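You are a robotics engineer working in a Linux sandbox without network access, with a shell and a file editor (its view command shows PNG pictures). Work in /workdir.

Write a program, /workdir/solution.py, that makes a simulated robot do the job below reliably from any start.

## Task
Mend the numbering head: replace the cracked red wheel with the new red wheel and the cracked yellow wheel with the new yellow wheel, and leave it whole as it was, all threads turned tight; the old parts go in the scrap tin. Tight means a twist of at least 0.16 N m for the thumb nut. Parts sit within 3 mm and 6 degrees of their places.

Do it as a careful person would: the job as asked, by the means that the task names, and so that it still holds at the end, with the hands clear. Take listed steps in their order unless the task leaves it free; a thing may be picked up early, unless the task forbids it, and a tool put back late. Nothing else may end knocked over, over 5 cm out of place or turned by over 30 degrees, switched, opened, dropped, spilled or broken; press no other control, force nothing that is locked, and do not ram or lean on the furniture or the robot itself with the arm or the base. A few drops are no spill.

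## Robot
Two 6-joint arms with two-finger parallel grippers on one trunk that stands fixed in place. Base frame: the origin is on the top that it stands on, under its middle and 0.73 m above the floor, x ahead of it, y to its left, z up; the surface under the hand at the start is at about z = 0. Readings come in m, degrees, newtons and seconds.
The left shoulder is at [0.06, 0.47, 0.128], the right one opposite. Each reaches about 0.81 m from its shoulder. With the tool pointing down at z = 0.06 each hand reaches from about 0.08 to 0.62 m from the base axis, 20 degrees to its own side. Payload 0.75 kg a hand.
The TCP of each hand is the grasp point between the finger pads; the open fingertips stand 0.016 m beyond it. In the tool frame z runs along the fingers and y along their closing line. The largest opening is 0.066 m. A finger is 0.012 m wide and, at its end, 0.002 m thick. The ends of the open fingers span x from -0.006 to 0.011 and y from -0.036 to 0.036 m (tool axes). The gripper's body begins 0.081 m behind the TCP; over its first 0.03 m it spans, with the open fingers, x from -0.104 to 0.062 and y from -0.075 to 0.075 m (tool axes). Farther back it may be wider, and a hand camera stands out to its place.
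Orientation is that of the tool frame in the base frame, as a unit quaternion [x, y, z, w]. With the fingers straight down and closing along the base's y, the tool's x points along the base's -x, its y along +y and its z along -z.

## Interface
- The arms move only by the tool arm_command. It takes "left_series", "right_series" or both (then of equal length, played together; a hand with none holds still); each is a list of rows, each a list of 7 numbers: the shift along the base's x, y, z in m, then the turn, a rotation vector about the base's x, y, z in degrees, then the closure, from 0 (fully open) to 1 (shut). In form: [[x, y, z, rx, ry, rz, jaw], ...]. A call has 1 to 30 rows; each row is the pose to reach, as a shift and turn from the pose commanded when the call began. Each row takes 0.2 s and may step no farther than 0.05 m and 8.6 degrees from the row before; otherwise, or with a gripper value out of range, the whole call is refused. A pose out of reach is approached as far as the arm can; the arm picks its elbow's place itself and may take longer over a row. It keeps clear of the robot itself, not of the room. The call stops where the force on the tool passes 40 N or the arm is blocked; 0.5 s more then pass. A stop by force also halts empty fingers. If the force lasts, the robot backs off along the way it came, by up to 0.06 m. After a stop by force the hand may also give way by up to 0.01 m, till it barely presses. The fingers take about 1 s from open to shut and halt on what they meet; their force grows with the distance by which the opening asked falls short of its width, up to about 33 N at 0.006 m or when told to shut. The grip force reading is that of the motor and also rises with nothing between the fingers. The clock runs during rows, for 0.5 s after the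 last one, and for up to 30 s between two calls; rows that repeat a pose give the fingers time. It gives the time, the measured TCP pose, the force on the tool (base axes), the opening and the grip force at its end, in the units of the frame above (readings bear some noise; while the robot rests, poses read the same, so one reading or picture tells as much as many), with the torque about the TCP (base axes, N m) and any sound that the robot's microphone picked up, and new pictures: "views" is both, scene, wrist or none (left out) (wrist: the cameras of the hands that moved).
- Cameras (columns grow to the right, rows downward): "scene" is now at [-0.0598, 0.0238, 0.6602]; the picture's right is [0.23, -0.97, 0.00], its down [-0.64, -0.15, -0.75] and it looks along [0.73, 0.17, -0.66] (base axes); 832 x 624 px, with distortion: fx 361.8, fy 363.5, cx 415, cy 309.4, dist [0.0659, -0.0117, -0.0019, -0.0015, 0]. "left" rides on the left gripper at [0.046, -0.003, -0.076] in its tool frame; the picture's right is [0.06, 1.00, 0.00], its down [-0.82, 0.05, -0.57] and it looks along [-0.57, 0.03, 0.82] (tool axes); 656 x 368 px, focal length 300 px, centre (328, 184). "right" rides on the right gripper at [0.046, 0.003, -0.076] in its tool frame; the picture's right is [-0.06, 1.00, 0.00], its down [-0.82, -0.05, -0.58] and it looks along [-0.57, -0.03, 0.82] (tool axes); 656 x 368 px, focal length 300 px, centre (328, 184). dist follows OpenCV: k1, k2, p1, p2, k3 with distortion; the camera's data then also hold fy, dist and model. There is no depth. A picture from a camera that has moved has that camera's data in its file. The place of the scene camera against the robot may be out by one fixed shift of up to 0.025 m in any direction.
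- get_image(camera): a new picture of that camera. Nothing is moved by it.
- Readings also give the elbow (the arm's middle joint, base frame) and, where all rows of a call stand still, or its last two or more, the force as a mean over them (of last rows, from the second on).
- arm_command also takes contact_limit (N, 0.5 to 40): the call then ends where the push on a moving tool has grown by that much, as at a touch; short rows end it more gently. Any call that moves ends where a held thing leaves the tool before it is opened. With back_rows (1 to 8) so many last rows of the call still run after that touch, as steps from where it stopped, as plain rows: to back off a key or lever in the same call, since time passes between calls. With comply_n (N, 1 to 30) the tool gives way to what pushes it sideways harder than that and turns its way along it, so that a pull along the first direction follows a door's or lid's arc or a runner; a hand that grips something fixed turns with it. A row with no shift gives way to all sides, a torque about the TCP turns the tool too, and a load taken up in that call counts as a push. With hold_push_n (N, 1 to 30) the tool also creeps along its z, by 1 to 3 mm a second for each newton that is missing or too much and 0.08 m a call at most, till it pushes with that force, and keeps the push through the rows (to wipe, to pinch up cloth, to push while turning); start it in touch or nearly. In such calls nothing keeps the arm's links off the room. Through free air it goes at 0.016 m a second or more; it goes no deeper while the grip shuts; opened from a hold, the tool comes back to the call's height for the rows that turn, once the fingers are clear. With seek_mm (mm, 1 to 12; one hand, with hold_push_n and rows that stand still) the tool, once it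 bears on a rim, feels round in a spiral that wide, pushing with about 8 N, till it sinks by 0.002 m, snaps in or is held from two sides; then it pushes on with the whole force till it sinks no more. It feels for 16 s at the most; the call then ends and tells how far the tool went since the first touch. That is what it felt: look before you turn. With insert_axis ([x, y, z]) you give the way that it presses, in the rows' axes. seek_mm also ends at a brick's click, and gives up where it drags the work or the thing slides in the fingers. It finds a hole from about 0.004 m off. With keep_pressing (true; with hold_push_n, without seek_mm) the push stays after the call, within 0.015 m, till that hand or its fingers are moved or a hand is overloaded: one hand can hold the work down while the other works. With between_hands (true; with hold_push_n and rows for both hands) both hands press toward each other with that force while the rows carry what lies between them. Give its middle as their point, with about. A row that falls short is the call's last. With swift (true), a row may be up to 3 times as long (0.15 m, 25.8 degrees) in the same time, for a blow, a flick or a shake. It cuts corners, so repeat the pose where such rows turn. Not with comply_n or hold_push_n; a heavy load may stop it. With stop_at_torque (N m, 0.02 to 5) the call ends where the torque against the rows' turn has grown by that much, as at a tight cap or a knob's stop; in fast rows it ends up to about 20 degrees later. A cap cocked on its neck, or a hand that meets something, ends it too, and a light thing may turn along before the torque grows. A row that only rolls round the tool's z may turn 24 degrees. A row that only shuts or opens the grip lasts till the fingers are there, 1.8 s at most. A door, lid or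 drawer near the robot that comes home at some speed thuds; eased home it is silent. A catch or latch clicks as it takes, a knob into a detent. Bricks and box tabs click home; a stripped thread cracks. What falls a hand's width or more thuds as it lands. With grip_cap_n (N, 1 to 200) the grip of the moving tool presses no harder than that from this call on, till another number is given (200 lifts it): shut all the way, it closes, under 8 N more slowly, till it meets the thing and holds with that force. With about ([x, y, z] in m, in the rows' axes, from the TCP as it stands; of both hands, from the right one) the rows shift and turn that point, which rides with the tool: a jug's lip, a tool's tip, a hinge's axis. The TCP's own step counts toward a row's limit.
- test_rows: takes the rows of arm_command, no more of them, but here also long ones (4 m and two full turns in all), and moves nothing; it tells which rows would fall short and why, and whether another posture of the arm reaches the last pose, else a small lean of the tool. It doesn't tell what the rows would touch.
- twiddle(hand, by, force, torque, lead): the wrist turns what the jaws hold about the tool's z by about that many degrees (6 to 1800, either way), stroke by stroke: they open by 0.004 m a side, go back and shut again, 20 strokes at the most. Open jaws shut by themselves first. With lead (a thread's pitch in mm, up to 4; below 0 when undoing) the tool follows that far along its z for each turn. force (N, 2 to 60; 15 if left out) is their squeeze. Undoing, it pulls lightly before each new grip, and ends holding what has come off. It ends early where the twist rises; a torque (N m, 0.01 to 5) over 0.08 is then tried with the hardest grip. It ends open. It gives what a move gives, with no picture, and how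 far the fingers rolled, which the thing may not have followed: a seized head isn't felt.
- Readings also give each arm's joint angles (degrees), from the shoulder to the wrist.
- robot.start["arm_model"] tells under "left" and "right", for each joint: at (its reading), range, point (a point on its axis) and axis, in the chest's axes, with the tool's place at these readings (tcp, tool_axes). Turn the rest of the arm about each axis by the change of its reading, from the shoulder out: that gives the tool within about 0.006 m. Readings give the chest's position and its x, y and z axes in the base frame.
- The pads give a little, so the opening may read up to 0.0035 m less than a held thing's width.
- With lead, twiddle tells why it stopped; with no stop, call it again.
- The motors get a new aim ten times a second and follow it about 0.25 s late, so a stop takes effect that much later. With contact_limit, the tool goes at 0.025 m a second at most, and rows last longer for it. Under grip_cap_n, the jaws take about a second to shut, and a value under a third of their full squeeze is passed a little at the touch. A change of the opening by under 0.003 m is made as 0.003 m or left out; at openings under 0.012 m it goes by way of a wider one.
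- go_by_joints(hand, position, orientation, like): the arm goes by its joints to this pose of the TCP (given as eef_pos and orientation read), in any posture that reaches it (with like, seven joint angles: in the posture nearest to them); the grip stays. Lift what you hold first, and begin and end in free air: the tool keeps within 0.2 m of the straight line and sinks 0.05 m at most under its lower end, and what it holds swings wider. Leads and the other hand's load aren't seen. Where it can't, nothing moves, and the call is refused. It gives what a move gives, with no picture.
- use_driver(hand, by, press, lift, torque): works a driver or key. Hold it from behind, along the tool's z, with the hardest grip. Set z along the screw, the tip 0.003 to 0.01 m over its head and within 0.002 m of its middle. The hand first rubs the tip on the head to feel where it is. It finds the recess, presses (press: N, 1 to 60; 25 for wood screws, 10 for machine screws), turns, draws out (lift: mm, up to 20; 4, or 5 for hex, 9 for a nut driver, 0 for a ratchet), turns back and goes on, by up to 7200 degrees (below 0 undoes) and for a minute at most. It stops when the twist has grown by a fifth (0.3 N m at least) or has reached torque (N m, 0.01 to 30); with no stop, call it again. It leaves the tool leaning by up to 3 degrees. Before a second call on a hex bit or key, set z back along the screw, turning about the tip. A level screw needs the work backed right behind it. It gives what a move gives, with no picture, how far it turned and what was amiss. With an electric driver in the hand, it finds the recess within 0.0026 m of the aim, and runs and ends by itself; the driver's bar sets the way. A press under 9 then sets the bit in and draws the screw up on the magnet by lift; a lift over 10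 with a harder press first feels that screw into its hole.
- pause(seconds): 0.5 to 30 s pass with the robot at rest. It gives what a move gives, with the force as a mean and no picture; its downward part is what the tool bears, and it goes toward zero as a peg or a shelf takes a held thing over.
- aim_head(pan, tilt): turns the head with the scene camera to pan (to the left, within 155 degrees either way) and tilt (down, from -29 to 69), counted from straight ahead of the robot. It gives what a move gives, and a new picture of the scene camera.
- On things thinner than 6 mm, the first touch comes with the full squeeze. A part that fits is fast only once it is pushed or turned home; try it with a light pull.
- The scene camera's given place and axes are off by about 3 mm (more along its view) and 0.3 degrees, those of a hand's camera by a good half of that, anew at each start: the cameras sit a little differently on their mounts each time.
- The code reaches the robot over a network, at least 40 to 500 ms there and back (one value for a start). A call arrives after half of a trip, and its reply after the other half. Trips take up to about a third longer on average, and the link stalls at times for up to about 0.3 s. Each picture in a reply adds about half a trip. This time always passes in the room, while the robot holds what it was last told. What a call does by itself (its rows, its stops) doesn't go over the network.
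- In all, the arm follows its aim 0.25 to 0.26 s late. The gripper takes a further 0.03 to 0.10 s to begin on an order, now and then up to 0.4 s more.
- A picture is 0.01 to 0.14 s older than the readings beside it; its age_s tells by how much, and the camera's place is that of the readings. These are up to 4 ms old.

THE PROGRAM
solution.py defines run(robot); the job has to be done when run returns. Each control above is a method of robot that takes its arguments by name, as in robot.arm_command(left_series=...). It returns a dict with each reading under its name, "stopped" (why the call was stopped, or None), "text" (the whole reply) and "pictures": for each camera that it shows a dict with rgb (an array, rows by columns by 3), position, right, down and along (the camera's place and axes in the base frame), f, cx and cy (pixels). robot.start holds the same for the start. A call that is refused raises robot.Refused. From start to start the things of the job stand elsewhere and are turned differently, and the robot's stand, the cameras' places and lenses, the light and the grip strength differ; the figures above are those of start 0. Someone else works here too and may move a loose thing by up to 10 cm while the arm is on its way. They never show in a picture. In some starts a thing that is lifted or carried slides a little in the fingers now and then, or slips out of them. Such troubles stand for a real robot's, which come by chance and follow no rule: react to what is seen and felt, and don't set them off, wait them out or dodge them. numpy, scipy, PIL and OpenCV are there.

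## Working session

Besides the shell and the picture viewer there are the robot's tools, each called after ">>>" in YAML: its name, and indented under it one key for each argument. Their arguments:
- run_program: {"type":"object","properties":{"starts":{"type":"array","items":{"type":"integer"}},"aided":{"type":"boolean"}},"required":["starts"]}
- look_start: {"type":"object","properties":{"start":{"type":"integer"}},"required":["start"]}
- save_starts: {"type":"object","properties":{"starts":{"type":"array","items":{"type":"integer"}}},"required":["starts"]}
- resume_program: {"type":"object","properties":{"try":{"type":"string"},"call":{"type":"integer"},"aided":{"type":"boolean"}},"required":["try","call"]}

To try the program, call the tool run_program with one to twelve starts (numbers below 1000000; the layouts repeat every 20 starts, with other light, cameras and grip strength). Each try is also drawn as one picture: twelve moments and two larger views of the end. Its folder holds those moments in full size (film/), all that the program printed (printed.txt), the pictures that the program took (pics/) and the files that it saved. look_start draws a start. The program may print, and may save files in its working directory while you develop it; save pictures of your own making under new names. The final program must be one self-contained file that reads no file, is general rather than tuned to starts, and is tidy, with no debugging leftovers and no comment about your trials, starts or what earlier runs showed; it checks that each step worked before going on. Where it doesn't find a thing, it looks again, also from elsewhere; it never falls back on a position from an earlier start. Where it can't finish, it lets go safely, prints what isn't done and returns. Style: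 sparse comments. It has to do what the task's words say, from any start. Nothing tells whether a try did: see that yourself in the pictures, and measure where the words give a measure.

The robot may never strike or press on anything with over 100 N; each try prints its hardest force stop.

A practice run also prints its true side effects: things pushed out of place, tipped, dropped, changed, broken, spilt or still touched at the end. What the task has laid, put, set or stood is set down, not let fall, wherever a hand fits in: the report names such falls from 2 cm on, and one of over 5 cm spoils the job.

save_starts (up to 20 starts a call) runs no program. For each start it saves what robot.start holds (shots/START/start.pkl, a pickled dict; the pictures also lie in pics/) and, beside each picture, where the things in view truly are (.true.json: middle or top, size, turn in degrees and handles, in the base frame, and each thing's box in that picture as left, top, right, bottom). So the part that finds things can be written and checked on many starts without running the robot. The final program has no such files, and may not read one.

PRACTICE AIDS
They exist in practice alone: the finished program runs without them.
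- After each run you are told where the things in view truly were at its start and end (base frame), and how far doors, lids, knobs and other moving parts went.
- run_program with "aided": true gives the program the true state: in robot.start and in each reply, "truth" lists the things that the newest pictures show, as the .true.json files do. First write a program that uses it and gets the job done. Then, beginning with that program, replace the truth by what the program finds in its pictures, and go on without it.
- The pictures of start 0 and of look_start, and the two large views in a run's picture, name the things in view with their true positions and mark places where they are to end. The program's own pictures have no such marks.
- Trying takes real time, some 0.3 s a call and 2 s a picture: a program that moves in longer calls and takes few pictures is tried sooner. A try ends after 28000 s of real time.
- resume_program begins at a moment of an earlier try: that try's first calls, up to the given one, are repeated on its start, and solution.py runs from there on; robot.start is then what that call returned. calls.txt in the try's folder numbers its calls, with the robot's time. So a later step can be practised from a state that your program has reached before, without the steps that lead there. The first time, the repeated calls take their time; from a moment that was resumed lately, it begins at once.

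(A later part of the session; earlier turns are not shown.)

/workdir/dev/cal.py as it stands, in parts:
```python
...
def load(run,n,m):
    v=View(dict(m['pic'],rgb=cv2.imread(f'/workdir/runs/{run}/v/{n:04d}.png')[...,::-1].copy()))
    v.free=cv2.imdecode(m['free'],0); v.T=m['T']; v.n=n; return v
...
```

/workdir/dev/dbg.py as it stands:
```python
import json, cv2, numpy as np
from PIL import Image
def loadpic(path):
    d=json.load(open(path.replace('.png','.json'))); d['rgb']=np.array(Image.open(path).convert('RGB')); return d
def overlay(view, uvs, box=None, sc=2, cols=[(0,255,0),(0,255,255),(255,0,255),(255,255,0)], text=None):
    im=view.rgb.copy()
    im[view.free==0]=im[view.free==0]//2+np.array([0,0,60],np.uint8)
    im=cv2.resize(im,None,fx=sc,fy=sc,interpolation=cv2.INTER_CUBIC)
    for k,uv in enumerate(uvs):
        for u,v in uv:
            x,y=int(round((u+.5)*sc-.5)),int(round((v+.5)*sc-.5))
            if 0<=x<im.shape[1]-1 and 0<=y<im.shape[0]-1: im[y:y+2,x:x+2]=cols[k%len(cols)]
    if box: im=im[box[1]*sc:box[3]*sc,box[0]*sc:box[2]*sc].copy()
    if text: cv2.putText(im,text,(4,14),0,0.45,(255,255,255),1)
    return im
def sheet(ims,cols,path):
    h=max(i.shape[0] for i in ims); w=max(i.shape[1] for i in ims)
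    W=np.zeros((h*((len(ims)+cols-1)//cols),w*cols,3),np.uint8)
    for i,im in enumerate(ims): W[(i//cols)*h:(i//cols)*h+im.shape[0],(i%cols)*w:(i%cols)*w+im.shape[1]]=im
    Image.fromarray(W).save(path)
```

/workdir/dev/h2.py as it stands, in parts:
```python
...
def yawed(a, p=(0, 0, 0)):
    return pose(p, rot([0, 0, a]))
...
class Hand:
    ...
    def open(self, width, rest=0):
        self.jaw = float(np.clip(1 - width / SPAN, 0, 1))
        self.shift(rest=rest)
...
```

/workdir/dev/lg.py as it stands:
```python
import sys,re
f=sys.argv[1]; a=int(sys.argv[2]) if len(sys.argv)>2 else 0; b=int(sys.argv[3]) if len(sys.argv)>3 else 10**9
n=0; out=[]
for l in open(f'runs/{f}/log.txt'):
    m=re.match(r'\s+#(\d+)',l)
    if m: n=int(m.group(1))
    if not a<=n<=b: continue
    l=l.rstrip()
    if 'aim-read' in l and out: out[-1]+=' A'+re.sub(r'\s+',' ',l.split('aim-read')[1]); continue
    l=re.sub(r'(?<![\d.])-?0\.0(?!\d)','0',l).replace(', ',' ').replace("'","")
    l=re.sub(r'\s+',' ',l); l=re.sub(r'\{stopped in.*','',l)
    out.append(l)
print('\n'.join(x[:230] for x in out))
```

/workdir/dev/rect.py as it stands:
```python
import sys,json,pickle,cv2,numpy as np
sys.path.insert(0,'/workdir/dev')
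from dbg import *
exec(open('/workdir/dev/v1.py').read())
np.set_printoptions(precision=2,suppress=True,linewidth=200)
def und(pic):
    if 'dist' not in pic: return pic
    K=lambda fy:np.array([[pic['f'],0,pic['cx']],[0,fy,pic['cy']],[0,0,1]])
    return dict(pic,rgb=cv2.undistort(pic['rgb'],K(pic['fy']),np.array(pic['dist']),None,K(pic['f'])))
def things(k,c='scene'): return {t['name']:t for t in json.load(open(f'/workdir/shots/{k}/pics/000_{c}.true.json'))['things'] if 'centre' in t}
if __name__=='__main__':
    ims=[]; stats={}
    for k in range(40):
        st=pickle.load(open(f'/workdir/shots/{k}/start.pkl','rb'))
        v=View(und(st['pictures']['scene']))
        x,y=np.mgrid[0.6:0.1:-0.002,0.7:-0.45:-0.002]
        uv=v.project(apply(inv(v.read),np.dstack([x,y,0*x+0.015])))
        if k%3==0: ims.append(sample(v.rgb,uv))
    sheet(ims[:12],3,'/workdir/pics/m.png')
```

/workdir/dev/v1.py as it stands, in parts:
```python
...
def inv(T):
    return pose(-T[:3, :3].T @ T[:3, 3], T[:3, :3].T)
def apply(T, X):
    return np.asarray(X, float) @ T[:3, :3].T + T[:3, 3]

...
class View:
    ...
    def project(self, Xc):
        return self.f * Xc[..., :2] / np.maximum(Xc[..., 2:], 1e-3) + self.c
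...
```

```bash
cd /workdir; cat > /tmp/a.py <<'E'
import json,numpy as np,pickle,cv2,sys
exec(open('/workdir/dev/rect.py').read().split("if __name__")[0]); exec(open('/workdir/dev/h2.py').read())
def th(k):
    d={}
    for c in('left','right','scene'): d.update(things(k,c))
    return d
for k in range(20):
    t=th(k+20); t.update(th(k)); b=t['grey baize board']; B=yawed(b['yaw'],b['centre']); h=np.array(b['size'][:2])/2
    f=lambda p:(lambda q:'(%d,%d)'%((-q[0]-h[0])*1000,q[1]*1000))(apply(inv(B),p))
    o=[k,'hy %d'%(h[1]*1000),'yel',f(t['yellow wheel']['centre']),'red',f(t['red wheel']['centre'])]
    for n in t:
        if 'handles' in t[n]: o+=[n.split()[-2][:5]+n.split()[-1][:3],f(t[n]['handles'][0]),t[n]['handles'][0][2]]
    print(*o)
ims=[]
for k in(1,6,9,14):
    st=pickle.load(open(f'/workdir/shots/{k}/start.pkl','rb')); v=View(und(st['pictures']['scene']))
    for s in('left','right'):
        u,w=v.project(apply(inv(v.read),np.array(st[s+'_eef_pos'])+[0,0,.09])).astype(int)
        im=v.rgb[max(w-90,0):w+90,max(u-90,0):u+90]; ims.append(cv2.resize((255*(im/255)**.5).astype(np.uint8),None,fx=2,fy=2,interpolation=cv2.INTER_CUBIC))
sheet(ims,4,'/workdir/pics/m.png')
E
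python3 /tmp/a.py
```

```text
0 hy 134 yel (-41,116) red (-221,18) sealebar (-120,261) 0.116 presslev (109,-75) 0.167
1 hy 125 yel (-7,9) red (-227,42) presskno (-1030,-23) 0.131 printkey (-822,232) 0.127 presslev (119,-72) 0.162 sealebar (-112,263) 0.112
2 hy 134 yel (3,8) red (-180,-12) presskno (-1026,-17) 0.13 printkey (-816,236) 0.126 sealebar (-105,261) 0.111
3 hy 130 yel (-28,47) red (-222,7) sealebar (-111,261) 0.111 presslev (119,-77) 0.161
4 hy 131 yel (-35,52) red (-234,103) printkey (-811,235) 0.132 presslev (128,-77) 0.167
5 hy 133 yel (-49,-53) red (-235,74) presskno (-1029,-14) 0.131 printkey (-819,238) 0.127 sealebar (-109,260) 0.112
6 hy 134 yel (-83,0) red (-196,9) presslev (122,-76) 0.162 sealebar (-106,261) 0.112 presskno (-1026,-16) 0.131 printkey (-816,236) 0.127
7 hy 126 yel (-15,-31) red (-189,42) presskno (-1020,-20) 0.132 printkey (-811,233) 0.128 presslev (129,-74) 0.163 sealebar (-102,262) 0.113Traceback (most recent call last):
  File "/tmp/a.py", line 8, in <module>
    t=th(k+20); t.update(th(k)); b=t['grey baize board']; B=yawed(b['yaw'],b['centre']); h=np.array(b['size'][:2])/2
                                   ~^^^^^^^^^^^^^^^^^^^^
KeyError: 'grey baize board'
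```

View /workdir/pics/m.png

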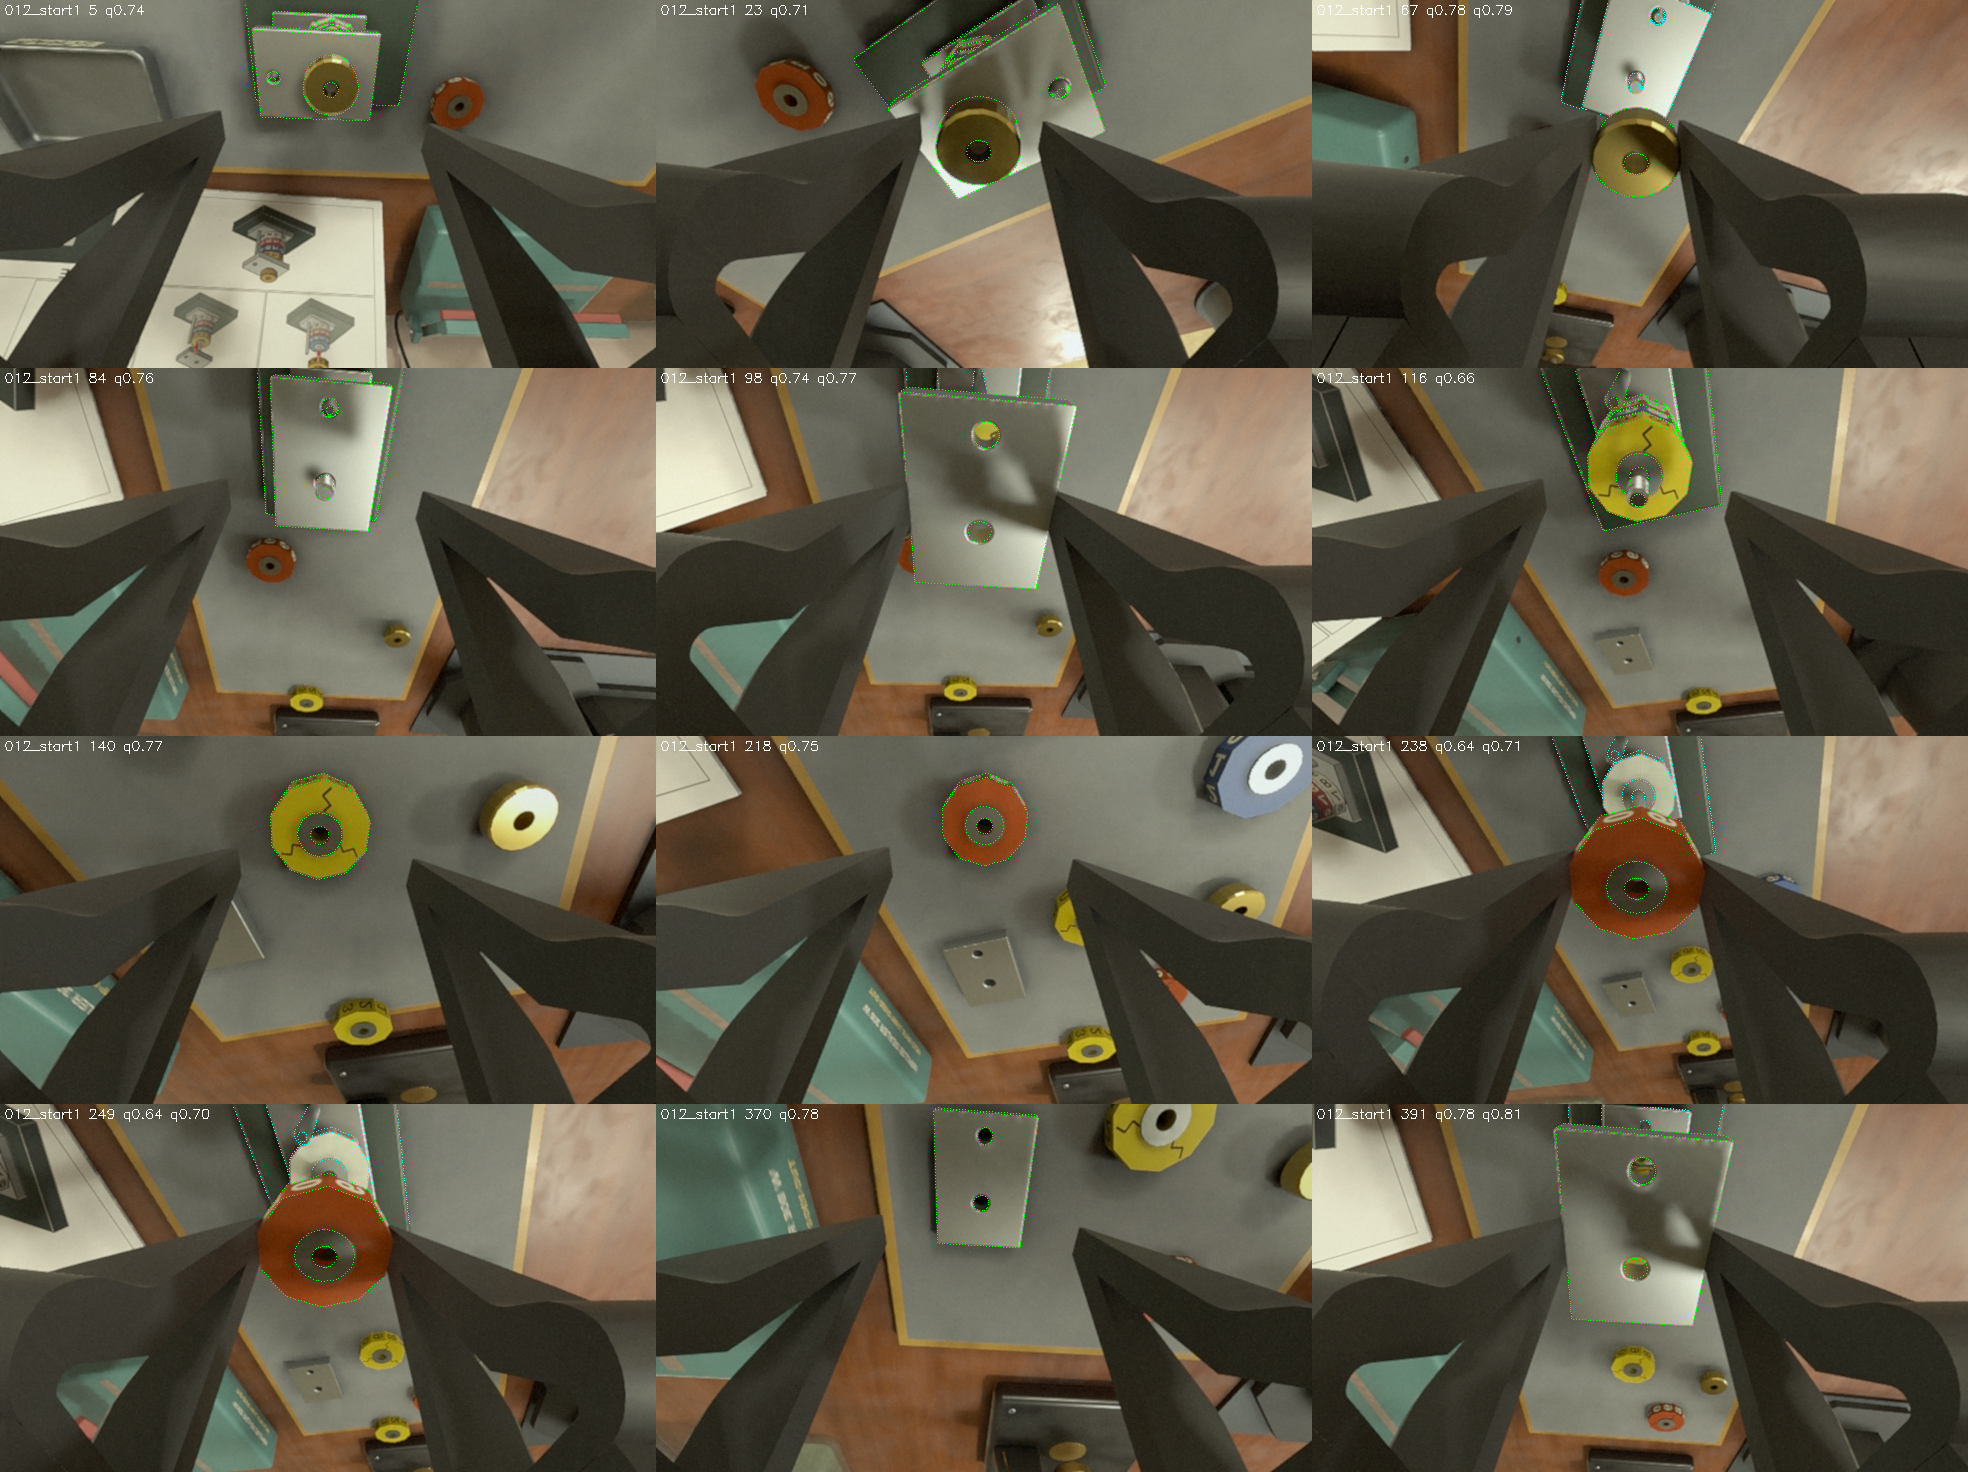

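```bash
cd /workdir; sed -i 's/^for k in range(20):/for k in (12,13,15,19):/' /tmp/a.py; sed -i "s/b=t\['grey baize board'\];/b=t.get('grey baize board') or dict(t['thumb nut'],yaw=t['end plate']['yaw'],size=[.675,.26]);/" /tmp/a.py; python3 /tmp/a.py && echo ok
```

```text
12 hy 134 yel (7,20) red (-198,23) presslev (129,-72) 0.165 sealebar (-104,263) 0.114
13 hy 126 yel (7,51) red (-172,81) presslev (131,-78) 0.163 sealebar (-97,261) 0.113
15 hy 127 yel (-78,124) red (-225,57) presslev (123,-75) 0.157 sealebar (-108,261) 0.107 presskno (-1026,-20) 0.126 printkey (-818,234) 0.122
19 hy 134 yel (-15,36) red (-239,119) sealebar (-108,260) 0.11 presslev (118,-79) 0.16Traceback (most recent call last):
  File "/tmp/a.py", line 19, in <module>
    im=v.rgb[max(w-90,0):w+90,max(u-90,0):u+90]; ims.append(cv2.resize((255*(im/255)**.5).astype(np.uint8),None,fx=2,fy=2,interpolation=cv2.INTER_CUBIC))
                                                            ~~~~~~~~~~^^^^^^^^^^^^^^^^^^^^^^^^^^^^^^^^^^^^^^^^^^^^^^^^^^^^^^^^^^^^^^^^^^^^^^^^^^^^^^^^^^
cv2.error: OpenCV(4.12.0) /io/opencv/modules/imgproc/src/resize.cpp:4208: error: (-215:Assertion failed) !ssize.empty() in function 'resize'
```

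```bash
cd /workdir; sed -i 's/for k in(1,6,9,14):/for k in(0,3,11,19):/; s/im=v.rgb\[max(w-90,0):w+90,max(u-90,0):u+90\];/u=int(np.clip(u,90,740)); w=int(np.clip(w,90,530)); im=v.rgb[w-90:w+90,u-90:u+90];/' /tmp/a.py; python3 /tmp/a.py >/dev/null && echo ok
```

```text
ok
```

View /workdir/pics/m.png

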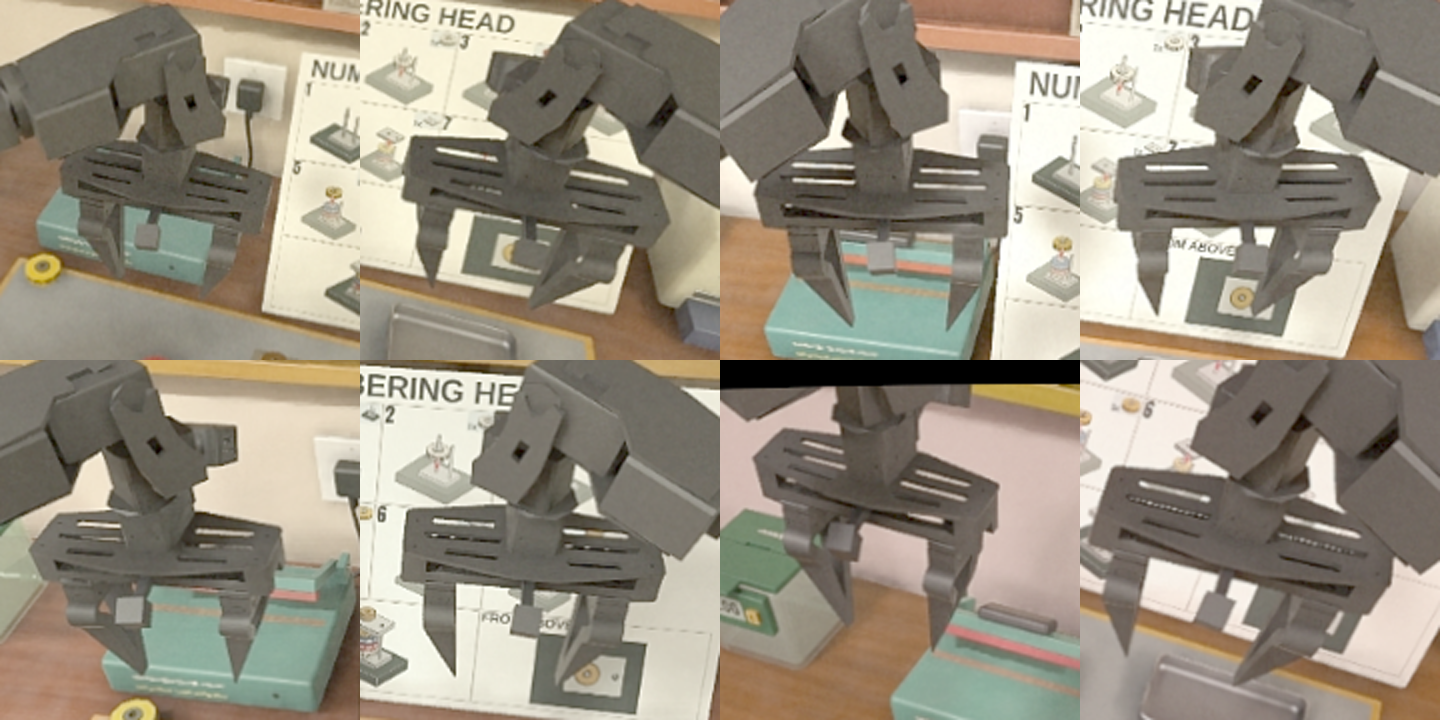

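```bash
cd /workdir; grep -n "== put on" runs/012_start0/log.txt; python3 dev/lg.py 012_start0 0 9999 | awk '/== put on red/{f=1} f' | grep -v "^ *track\|^TRUTH" | sed 's/ 1\.0\])/])/; s/Tz.*w [0-9.]*\/[0-9]*//' | cut -c1-190 | sed -n '18,62p'; python3 dev/lg.py 012_start1 298 315 | grep -v "^ *track" | sed 's/ 1\.0\])/])/; s/Tz.*w [0-9.]*\/[0-9]*//' | cut -c1-190
```

```text
472:== put on red wheel
595:== put on blue wheel
 #261 291 L (1r [-1.3 -1.2 -2.8 0.2 0.1 0]) > p [351.3 25.3 139.0] z [1.4 -1.8] yaw 69.0 F [1.5 -2.7 0.5]  A [-3.47 2.88 12. ] [-0.78 0.07 0.19]
 #262 292 L (1r [-1.4 -0.7 -1.7 0.3 0.2 0]) > p [350.6 27.0 138.8] z [1.2 -1.4] yaw 69.0 F [1.0 -0.1 -0.8]  A [-4.17 0.49 10.46] [-0.97 0.09 0.19]
 #263 292 L (1r [-0.8 -2.1 -1.6 -0.1 0 0]) > p [351.1 26.2 138.6] z [1.2 -1.5] yaw 69.1 F [0.8 0.6 0.2]  A [-5.47 -0.83 9.1 ] [-0.92 0.11 0.09]
 #264 293 L (1r [-1.2 -1.4 -1.4 0 0 -0.1]) > p [349.5 24.4 138.8] z [1.4 -1.8] yaw 69.0 F [0.8 -0.8 0]  A [-5.1 -0.48 7.5 ] [-0.62 0.33 0.1 ]
 inhand 265 q 0.68 [-1.5 -0.1 -20.6 0.2 0 -162.4]
rel [0.1 0.1 108.6 -0.2 -0.2 -0.1]
 #266 294 L (1r [0 0.1 -2.2 0.2 0.2 0.1]) > p [349.9 23.9 138.8] z [1.5 -1.9] yaw 69.0 F [1.2 0.9 -0.3]  A [-5.55 0.08 5.33] [-0.35 0.57 0.17]
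 #267 295 L (1r [-0.4 0.5 -2.2 0.3 0.2 0.1]) > p [349.4 23.7 138.7] z [1.3 -2.0] yaw 69.0 F [0.8 -0.4 0.5]  A [-5.44 0.77 3.27] [0.04 0.6 0.23]
 #268 296 L (1r [0 0.7 -2.1 0.4 0.1 0.1]) > p [349.4 24.5 138.6] z [1.3 -1.7] yaw 69.0 F [-0.2 1.2 0.4]  A [-5.4 0.63 1.28] [0.09 0.73 0.3 ]
 #269 297 L (1r [0 0 -2.0 0.1 0.1 0.1]) > p [348.9 25.0 135.7] z [1.1 -1.3] yaw 69.5 F [0.3 0.8 0.2]  A [-4.87 0.11 2.18] [-0.18 0.58 -0.21]
 #270 298 L (1r [0.5 -0.4 0.5 -0.2 -0.1 -0.4]) > p [349.0 25.1 135.7] z [1.2 -1.3] yaw 69.5 F [-1.0 1.9 -0.6]  A [-4.51 -0.43 2.65] [-0.46 0.56 -0.64]
 #271 299 L (1r [0.4 -0.5 0.5 -0.3 0 -0.4]) > p [349.9 24.0 133.8] z [1.4 -1.6] yaw 69.1 F [0.1 -0.9 -0.4]  A [-5.03 0.14 5.02] [-0.45 0.73 -0.66]
rel [0.4 0.5 103.6 0.1 -0.2 0.1]
 #272 300 L (2r [-0.3 0.3 -4.0 0 0 0]) > p [349.5 24.4 130.2] z [1.4 -1.6] yaw 69.1 F [0.9 -1.6 0]  A [-4.95 0.07 4.62] [-0.45 0.73 -0.66]
rel [0.1 0.1 100.0 0.1 -0.2 0.1] depth 3.051
 #273 301 L (2r [0 0.1 -4.0 0 0 0]) > p [349.5 24.7 125.2] z [1.3 -1.5] yaw 69.1 F [1.5 -2.0 0.6]  A [-4.99 -0.18 5.62] [-0.54 0.66 -0.66]
rel [-0.3 0.1 95.0 0.1 -0.1 0.1] depth 8.053
 inhand 274 q 0.68 [-1.5 -0.1 -20.6 0.1 -0.3 -162.4]
rel [0 -0.2 94.9 0.2 0 0.1] depth 8.075
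 #275 303 L (3r [0.1 0 -15.0 -0.1 0 -0.1]) > p [349.3 24.7 112.6] z [1.4 -1.6] yaw 69.0 F [1.2 -1.0 0.7]  A [-4.69 -0.13 3.22] [-0.55 0.74 -0.57]
rel [0.1 -0.4 82.3 0.1 -0.1 0] seat 42.1
 #276 304 L (3r [0.2 0 -15.0 -0.1 0 0]) > p [349.2 24.6 100.5] z [1.4 -2.0] yaw 68.8 F [-0.1 0.5 0.8]  A [-4.39 0.01 0.32] [-0.19 0.8 -0.4 ]
rel [0.3 -0.5 70.3 -0.3 -0.1 -0.2] seat 42.1
 #277 305 L (3r [0.3 0.1 -15.0 0.2 0.1 0.1]) > p [349.3 24.5 86.8] z [1.4 -2.1] yaw 68.8 F [1.6 0.6 1.2]  A [-4.24 0.2 -0.98] [ 0.06 0.91 -0.31]
rel [0.5 -0.3 56.6 -0.4 -0.2 -0.2] seat 42.1
 #278 306 L (3r [0.2 0.1 -15.0 0.2 0.1 0.1]) > p [349.3 24.8 72.6] z [1.4 -2.1] yaw 68.8 F [1.0 0.4 4.0]  A [-4.04 0.05 -1.78] [ 0.26 1. -0.21]
rel [0.2 -0.3 42.4 -0.4 -0.2 -0.2] seat 42.1
 #279 307 L (1r [0.2 0 -3.3 0.2 0.1 0.1]) > p [349.3 24.8 72.6] z [1.4 -2.1] yaw 68.8 F [-1.1 1.2 5.0]  A [-3.84 0.04 -5.03] [ 0.47 1.08 -0.12]
rel [0.2 -0.3 42.4 -0.4 -0.2 -0.2] seat 42.1
 inhand 280 q 0.61 [-1.4 0 -20.2 -0.6 0.3 -162.3]
 #281 309 L (2r [0 0 0 0 0 0 0.2]) > p [349.3 24.8 72.6] z [1.4 -2.1] yaw 68.8 F [0.2 -0.7 0.8]  A [-3.84 0.04 -5.03] [ 0.47 1.08 -0.12]
 #282 310 L (2r [0 0 48.0 0 0 0 0.2]) > p [347.9 25.9 104.1] z [0.5 -0.8] yaw 68.8 F [-1.8 2.0 -0.9]  A [-2.44 -1.06 11.47] [-0.86 0.18 -0.11]
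 #283 311 L (1r [0 0 16.5 0 0 0 0.2]) > p [348.1 25.7 119.6] z [0.3 -0.5] yaw 68.8 F [-0.3 2.6 -0.5]  A [-2.64 -0.86 12.47] [-1.14 -0.02 -0.11]
== pick blue wheel
 #287 313 L (3r [0 0 64.0 0 0 0 0.2]) > p [348.8 24.1 191.1] z [0.8 -1.1] yaw 68.7 F [-2.0 4.0 -1.7]  A [-3.34 0.74 4.92] [-0.48 0.44 -0.02]
 #288 315 L (5r [86.2 176.9 -15.5 0 -0.3 0.9 0.2]) > p [435.7 198.3 168.9] z [0.2 -0.9] yaw 70.0 F [3.2 -1.4 0.8]  A [-4.04 3.44 11.57] [-0.65 -0.46 -0.42]
 #289 316 L (1r [0 0 0 0 0 0 0.1]) > p [435.1 197.9 168.8] z [0.4 -1.2] yaw 69.7 F [2.7 -2.5 0.6]  A [-3.44 3.84 11.67] [-0.37 -0.26 -0.11]
 #290 318 L (4r [-0.1 2.6 -66.9 0.5 -0.9 -0.1 0.1]) > p [434.3 202.2 116.4] z [2.0 -1.5] yaw 69.6 F [0.8 0 1.1]  A [-2.72 2.18 -2.87] [ 0.42 0.48 -0.1 ]
 #291 319 L (2r [0.6 -1.0 -22.4 0.8 0.5 0 0.1]) > p [435.7 203.0 93.8] z [1.6 -0.7] yaw 69.6 F [0.3 0.7 1.0]  A [-3.53 0.36 -2.67] [ 0.36 0.54 -0.1 ]
 #293 320 L (2r [-1.4 -5.5 -35.0 0.5 0.1 0.4 0.1]) > p [433.8 197.2 58.7] z [1.7 -0.4] yaw 69.8 F [0 0.2 1.7]  A [-3.02 0.7 -2.59] [0.54 0.71 0.15]
 #294 321 L (1r [0.2 -0.5 -5.2 0.2 0.2 0.3 0.1]) > p [434.3 197.6 52.3] z [1.4 0.2] yaw 70.3 F [0.1 1.2 0.5]  A [-3.29 -0.22 -1.38] [ 0.21 0.64 -0.09]
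 #296 322 L (1r [-0.6 -0.2 -14.9 0.3 -0.4 -0.5 0.1]) > p [434.0 197.6 38.4] z [1.6 0.1] yaw 70.0 F [1.0 0.1 0.7]  A [-3.62 -0.42 -2.38] [ 0.55 0.42 -0.32]
 #297 323 L (1r [-0.4 -0.2 -3.1 0.3 -0.2 -0.3 0.1]) > p [432.7 197.1 34.5] z [2.1 0.8] yaw 69.5 F [0.8 -0.6 0.5]  A [-2.71 -0.12 -1.57] [ 0.23 0.7 -0.09]
 #299 324 L (1r [1.4 0.8 -3.3 -0.8 0.3 0 0.1]) > p [432.3 193.1 32.2] z [2.0 -0.3] yaw 69.4 F [-0.4 -0.9 1.1]  A [-0.87 4.72 -2.57] [0.46 0.94 0.06]
 #300 325 L (1r [1.8 4.2 -1.3 0.1 0.3 0.1 0.1]) > p [434.0 198.3 30.3] z [1.7 -0.2] yaw 69.2 F [0.3 -0.3 0.9]  A [-0.78 3.76 -2.01] [0.45 0.87 0.35]
 #299 349 L (1r [-0.5 -2.1 -0.3 0 0.1 0.1]) > p [340.8 152.8 132.6] z [1.1 1.2] yaw 76.9 F [-1.4 0.2 -1.5]  A [ 0.94 -2.39 4.74] [-0.69 -0.2 -0.12]
 #300 350 L (1r [-0.1 -1.2 -0.4 0 0.2 0.3]) > p [339.9 152.1 132.6] z [0.7 1.0] yaw 77.1 F [-0.9 0.7 -1.2]  A [ 1.74 -2.91 4.38] [-0.5 -0.44 -0.01]
 #301 350 L (1r [0.7 -0.6 -0.4 0.2 -0.2 0.1]) > p [340.7 150.9 136.5] z [0.8 0.8] yaw 77.1 F [-1.8 1.8 -1.3]  A [ 1.6 -2.33 0.12] [-0.16 -0.47 0.12]
 #302 351 L (1r [0 0.4 -3.7 0.3 -0.1 0.1]) > p [343.2 149.2 136.6] z [1.8 0.5] yaw 77.7 F [0.6 0.2 -0.3]  A [-0.92 -0.24 -3.65] [ 0.43 0.42 -0.32]
 #303 352 L (1r [-2.1 1.8 -3.8 0.5 0.8 -0.3]) > p [341.9 150.4 134.1] z [1.6 0.8] yaw 77.6 F [-0.1 -0.5 0.7]  A [-1.76 0.4 -4.91] [ 0.7 0.97 -0.58]
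 #304 353 L (1r [-1.0 0.8 -1.6 0.3 0.6 -0.3]) > p [338.9 151.7 130.4] z [0.3 1.5] yaw 76.9 F [-0.3 0 -0.3]  A [ 0.2 -0.07 -2.85] [ 0.29 0.23 -0.23]
rel [-0.6 -2.0 105.1 0.4 0.6 -0.3]
 #305 354 L (2r [1.2 -0.2 -4.0 0 0 0]) > p [339.5 150.9 130.5] z [0.4 1.3] yaw 76.7 F [-0.5 1.3 3.9]  A [ 0.85 0.49 -6.95] [0.47 0.37 0.02]
rel [0.3 -1.4 105.2 0.2 0.5 -0.6] depth -1.323
 #306 355 L (2r [0.8 0.3 -4.0 0 0 0]) > p [340.1 150.1 130.3] z [0.7 1.1] yaw 76.6 F [-2.0 1.9 7.5]  A [ 1.08 1.62 -10.75] [0.67 0.67 0.1 ]
rel [1.2 -0.7 105.0 0 0.2 -0.6] depth -1.122
 inhand 307 q 0.64 [-0.1 0.1 -19.1 1.6 -0.6 -163.1]
rel [1.3 -1.0 105.1 -0.5 0.4 -0.7] depth -1.214
 #308 363 L (4r [0 0 0 0 0 0]) > p [342.0 151.5 119.5] z [0 1.9] yaw 76.6 F [-1.2 1.3 6.7]  {hold_push_n: 6 seek_mm: 4} stopped in row 4 (left hand): it sank and bears again or is held from 
 inhand 309 q 0.64 [0.1 0.1 -19.3 1.1 -0.5 -162.6]
rel [-0.3 0.3 94.0 0.8 0.7 -0.1] depth 9.928
 #310 365 L (3r [-0.3 -0.1 -15.0 -0.4 -0.4 0]) > p [342.1 151.1 119.4] z [0.8 0.9] yaw 76.6 F [-5.6 5.7 16.4]  A [ -0.37 0.35 -14.9 ] [0.62 0.41 0.06]
rel [0.4 0.6 93.9 -0.2 0 -0.1] seat 55.931
 inhand 311 q 0.66 [0.3 0 -19.6 0.7 0 -163.2]
 #312 367 L (2r [0 0 0 0 0 0 0.2]) > p [342.9 150.9 119.6] z [0.9 0.9] yaw 76.6 F [0.3 -0.3 0.2]  A [ -1.17 0.55 -15.1 ] [0.64 0.57 0.06]
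 #313 368 L (2r [0 0 48.0 0 0 0 0.2]) > p [341.5 152.6 143.4] z [-0.4 2.3] yaw 76.7 F [0.2 -0.2 -0.2]  A [ 0.23 -1.15 9.1 ] [-0.82 -0.73 -0.03]
 #314 369 L (1r [0 0 24.2 0 0 0 0.2]) > p [341.8 152.6 167.6] z [-0.4 2.3] yaw 76.9 F [-0.6 -0.5 -1.1]  A [-0.07 -1.15 9.1 ] [-0.82 -0.72 -0.28]
TRUTH [(blue wheel [0.341 0.149 0.069] -91.0 0) (service block [0.341 0.149 0.058] -88.0 0)]
== pick yellow wheel
```

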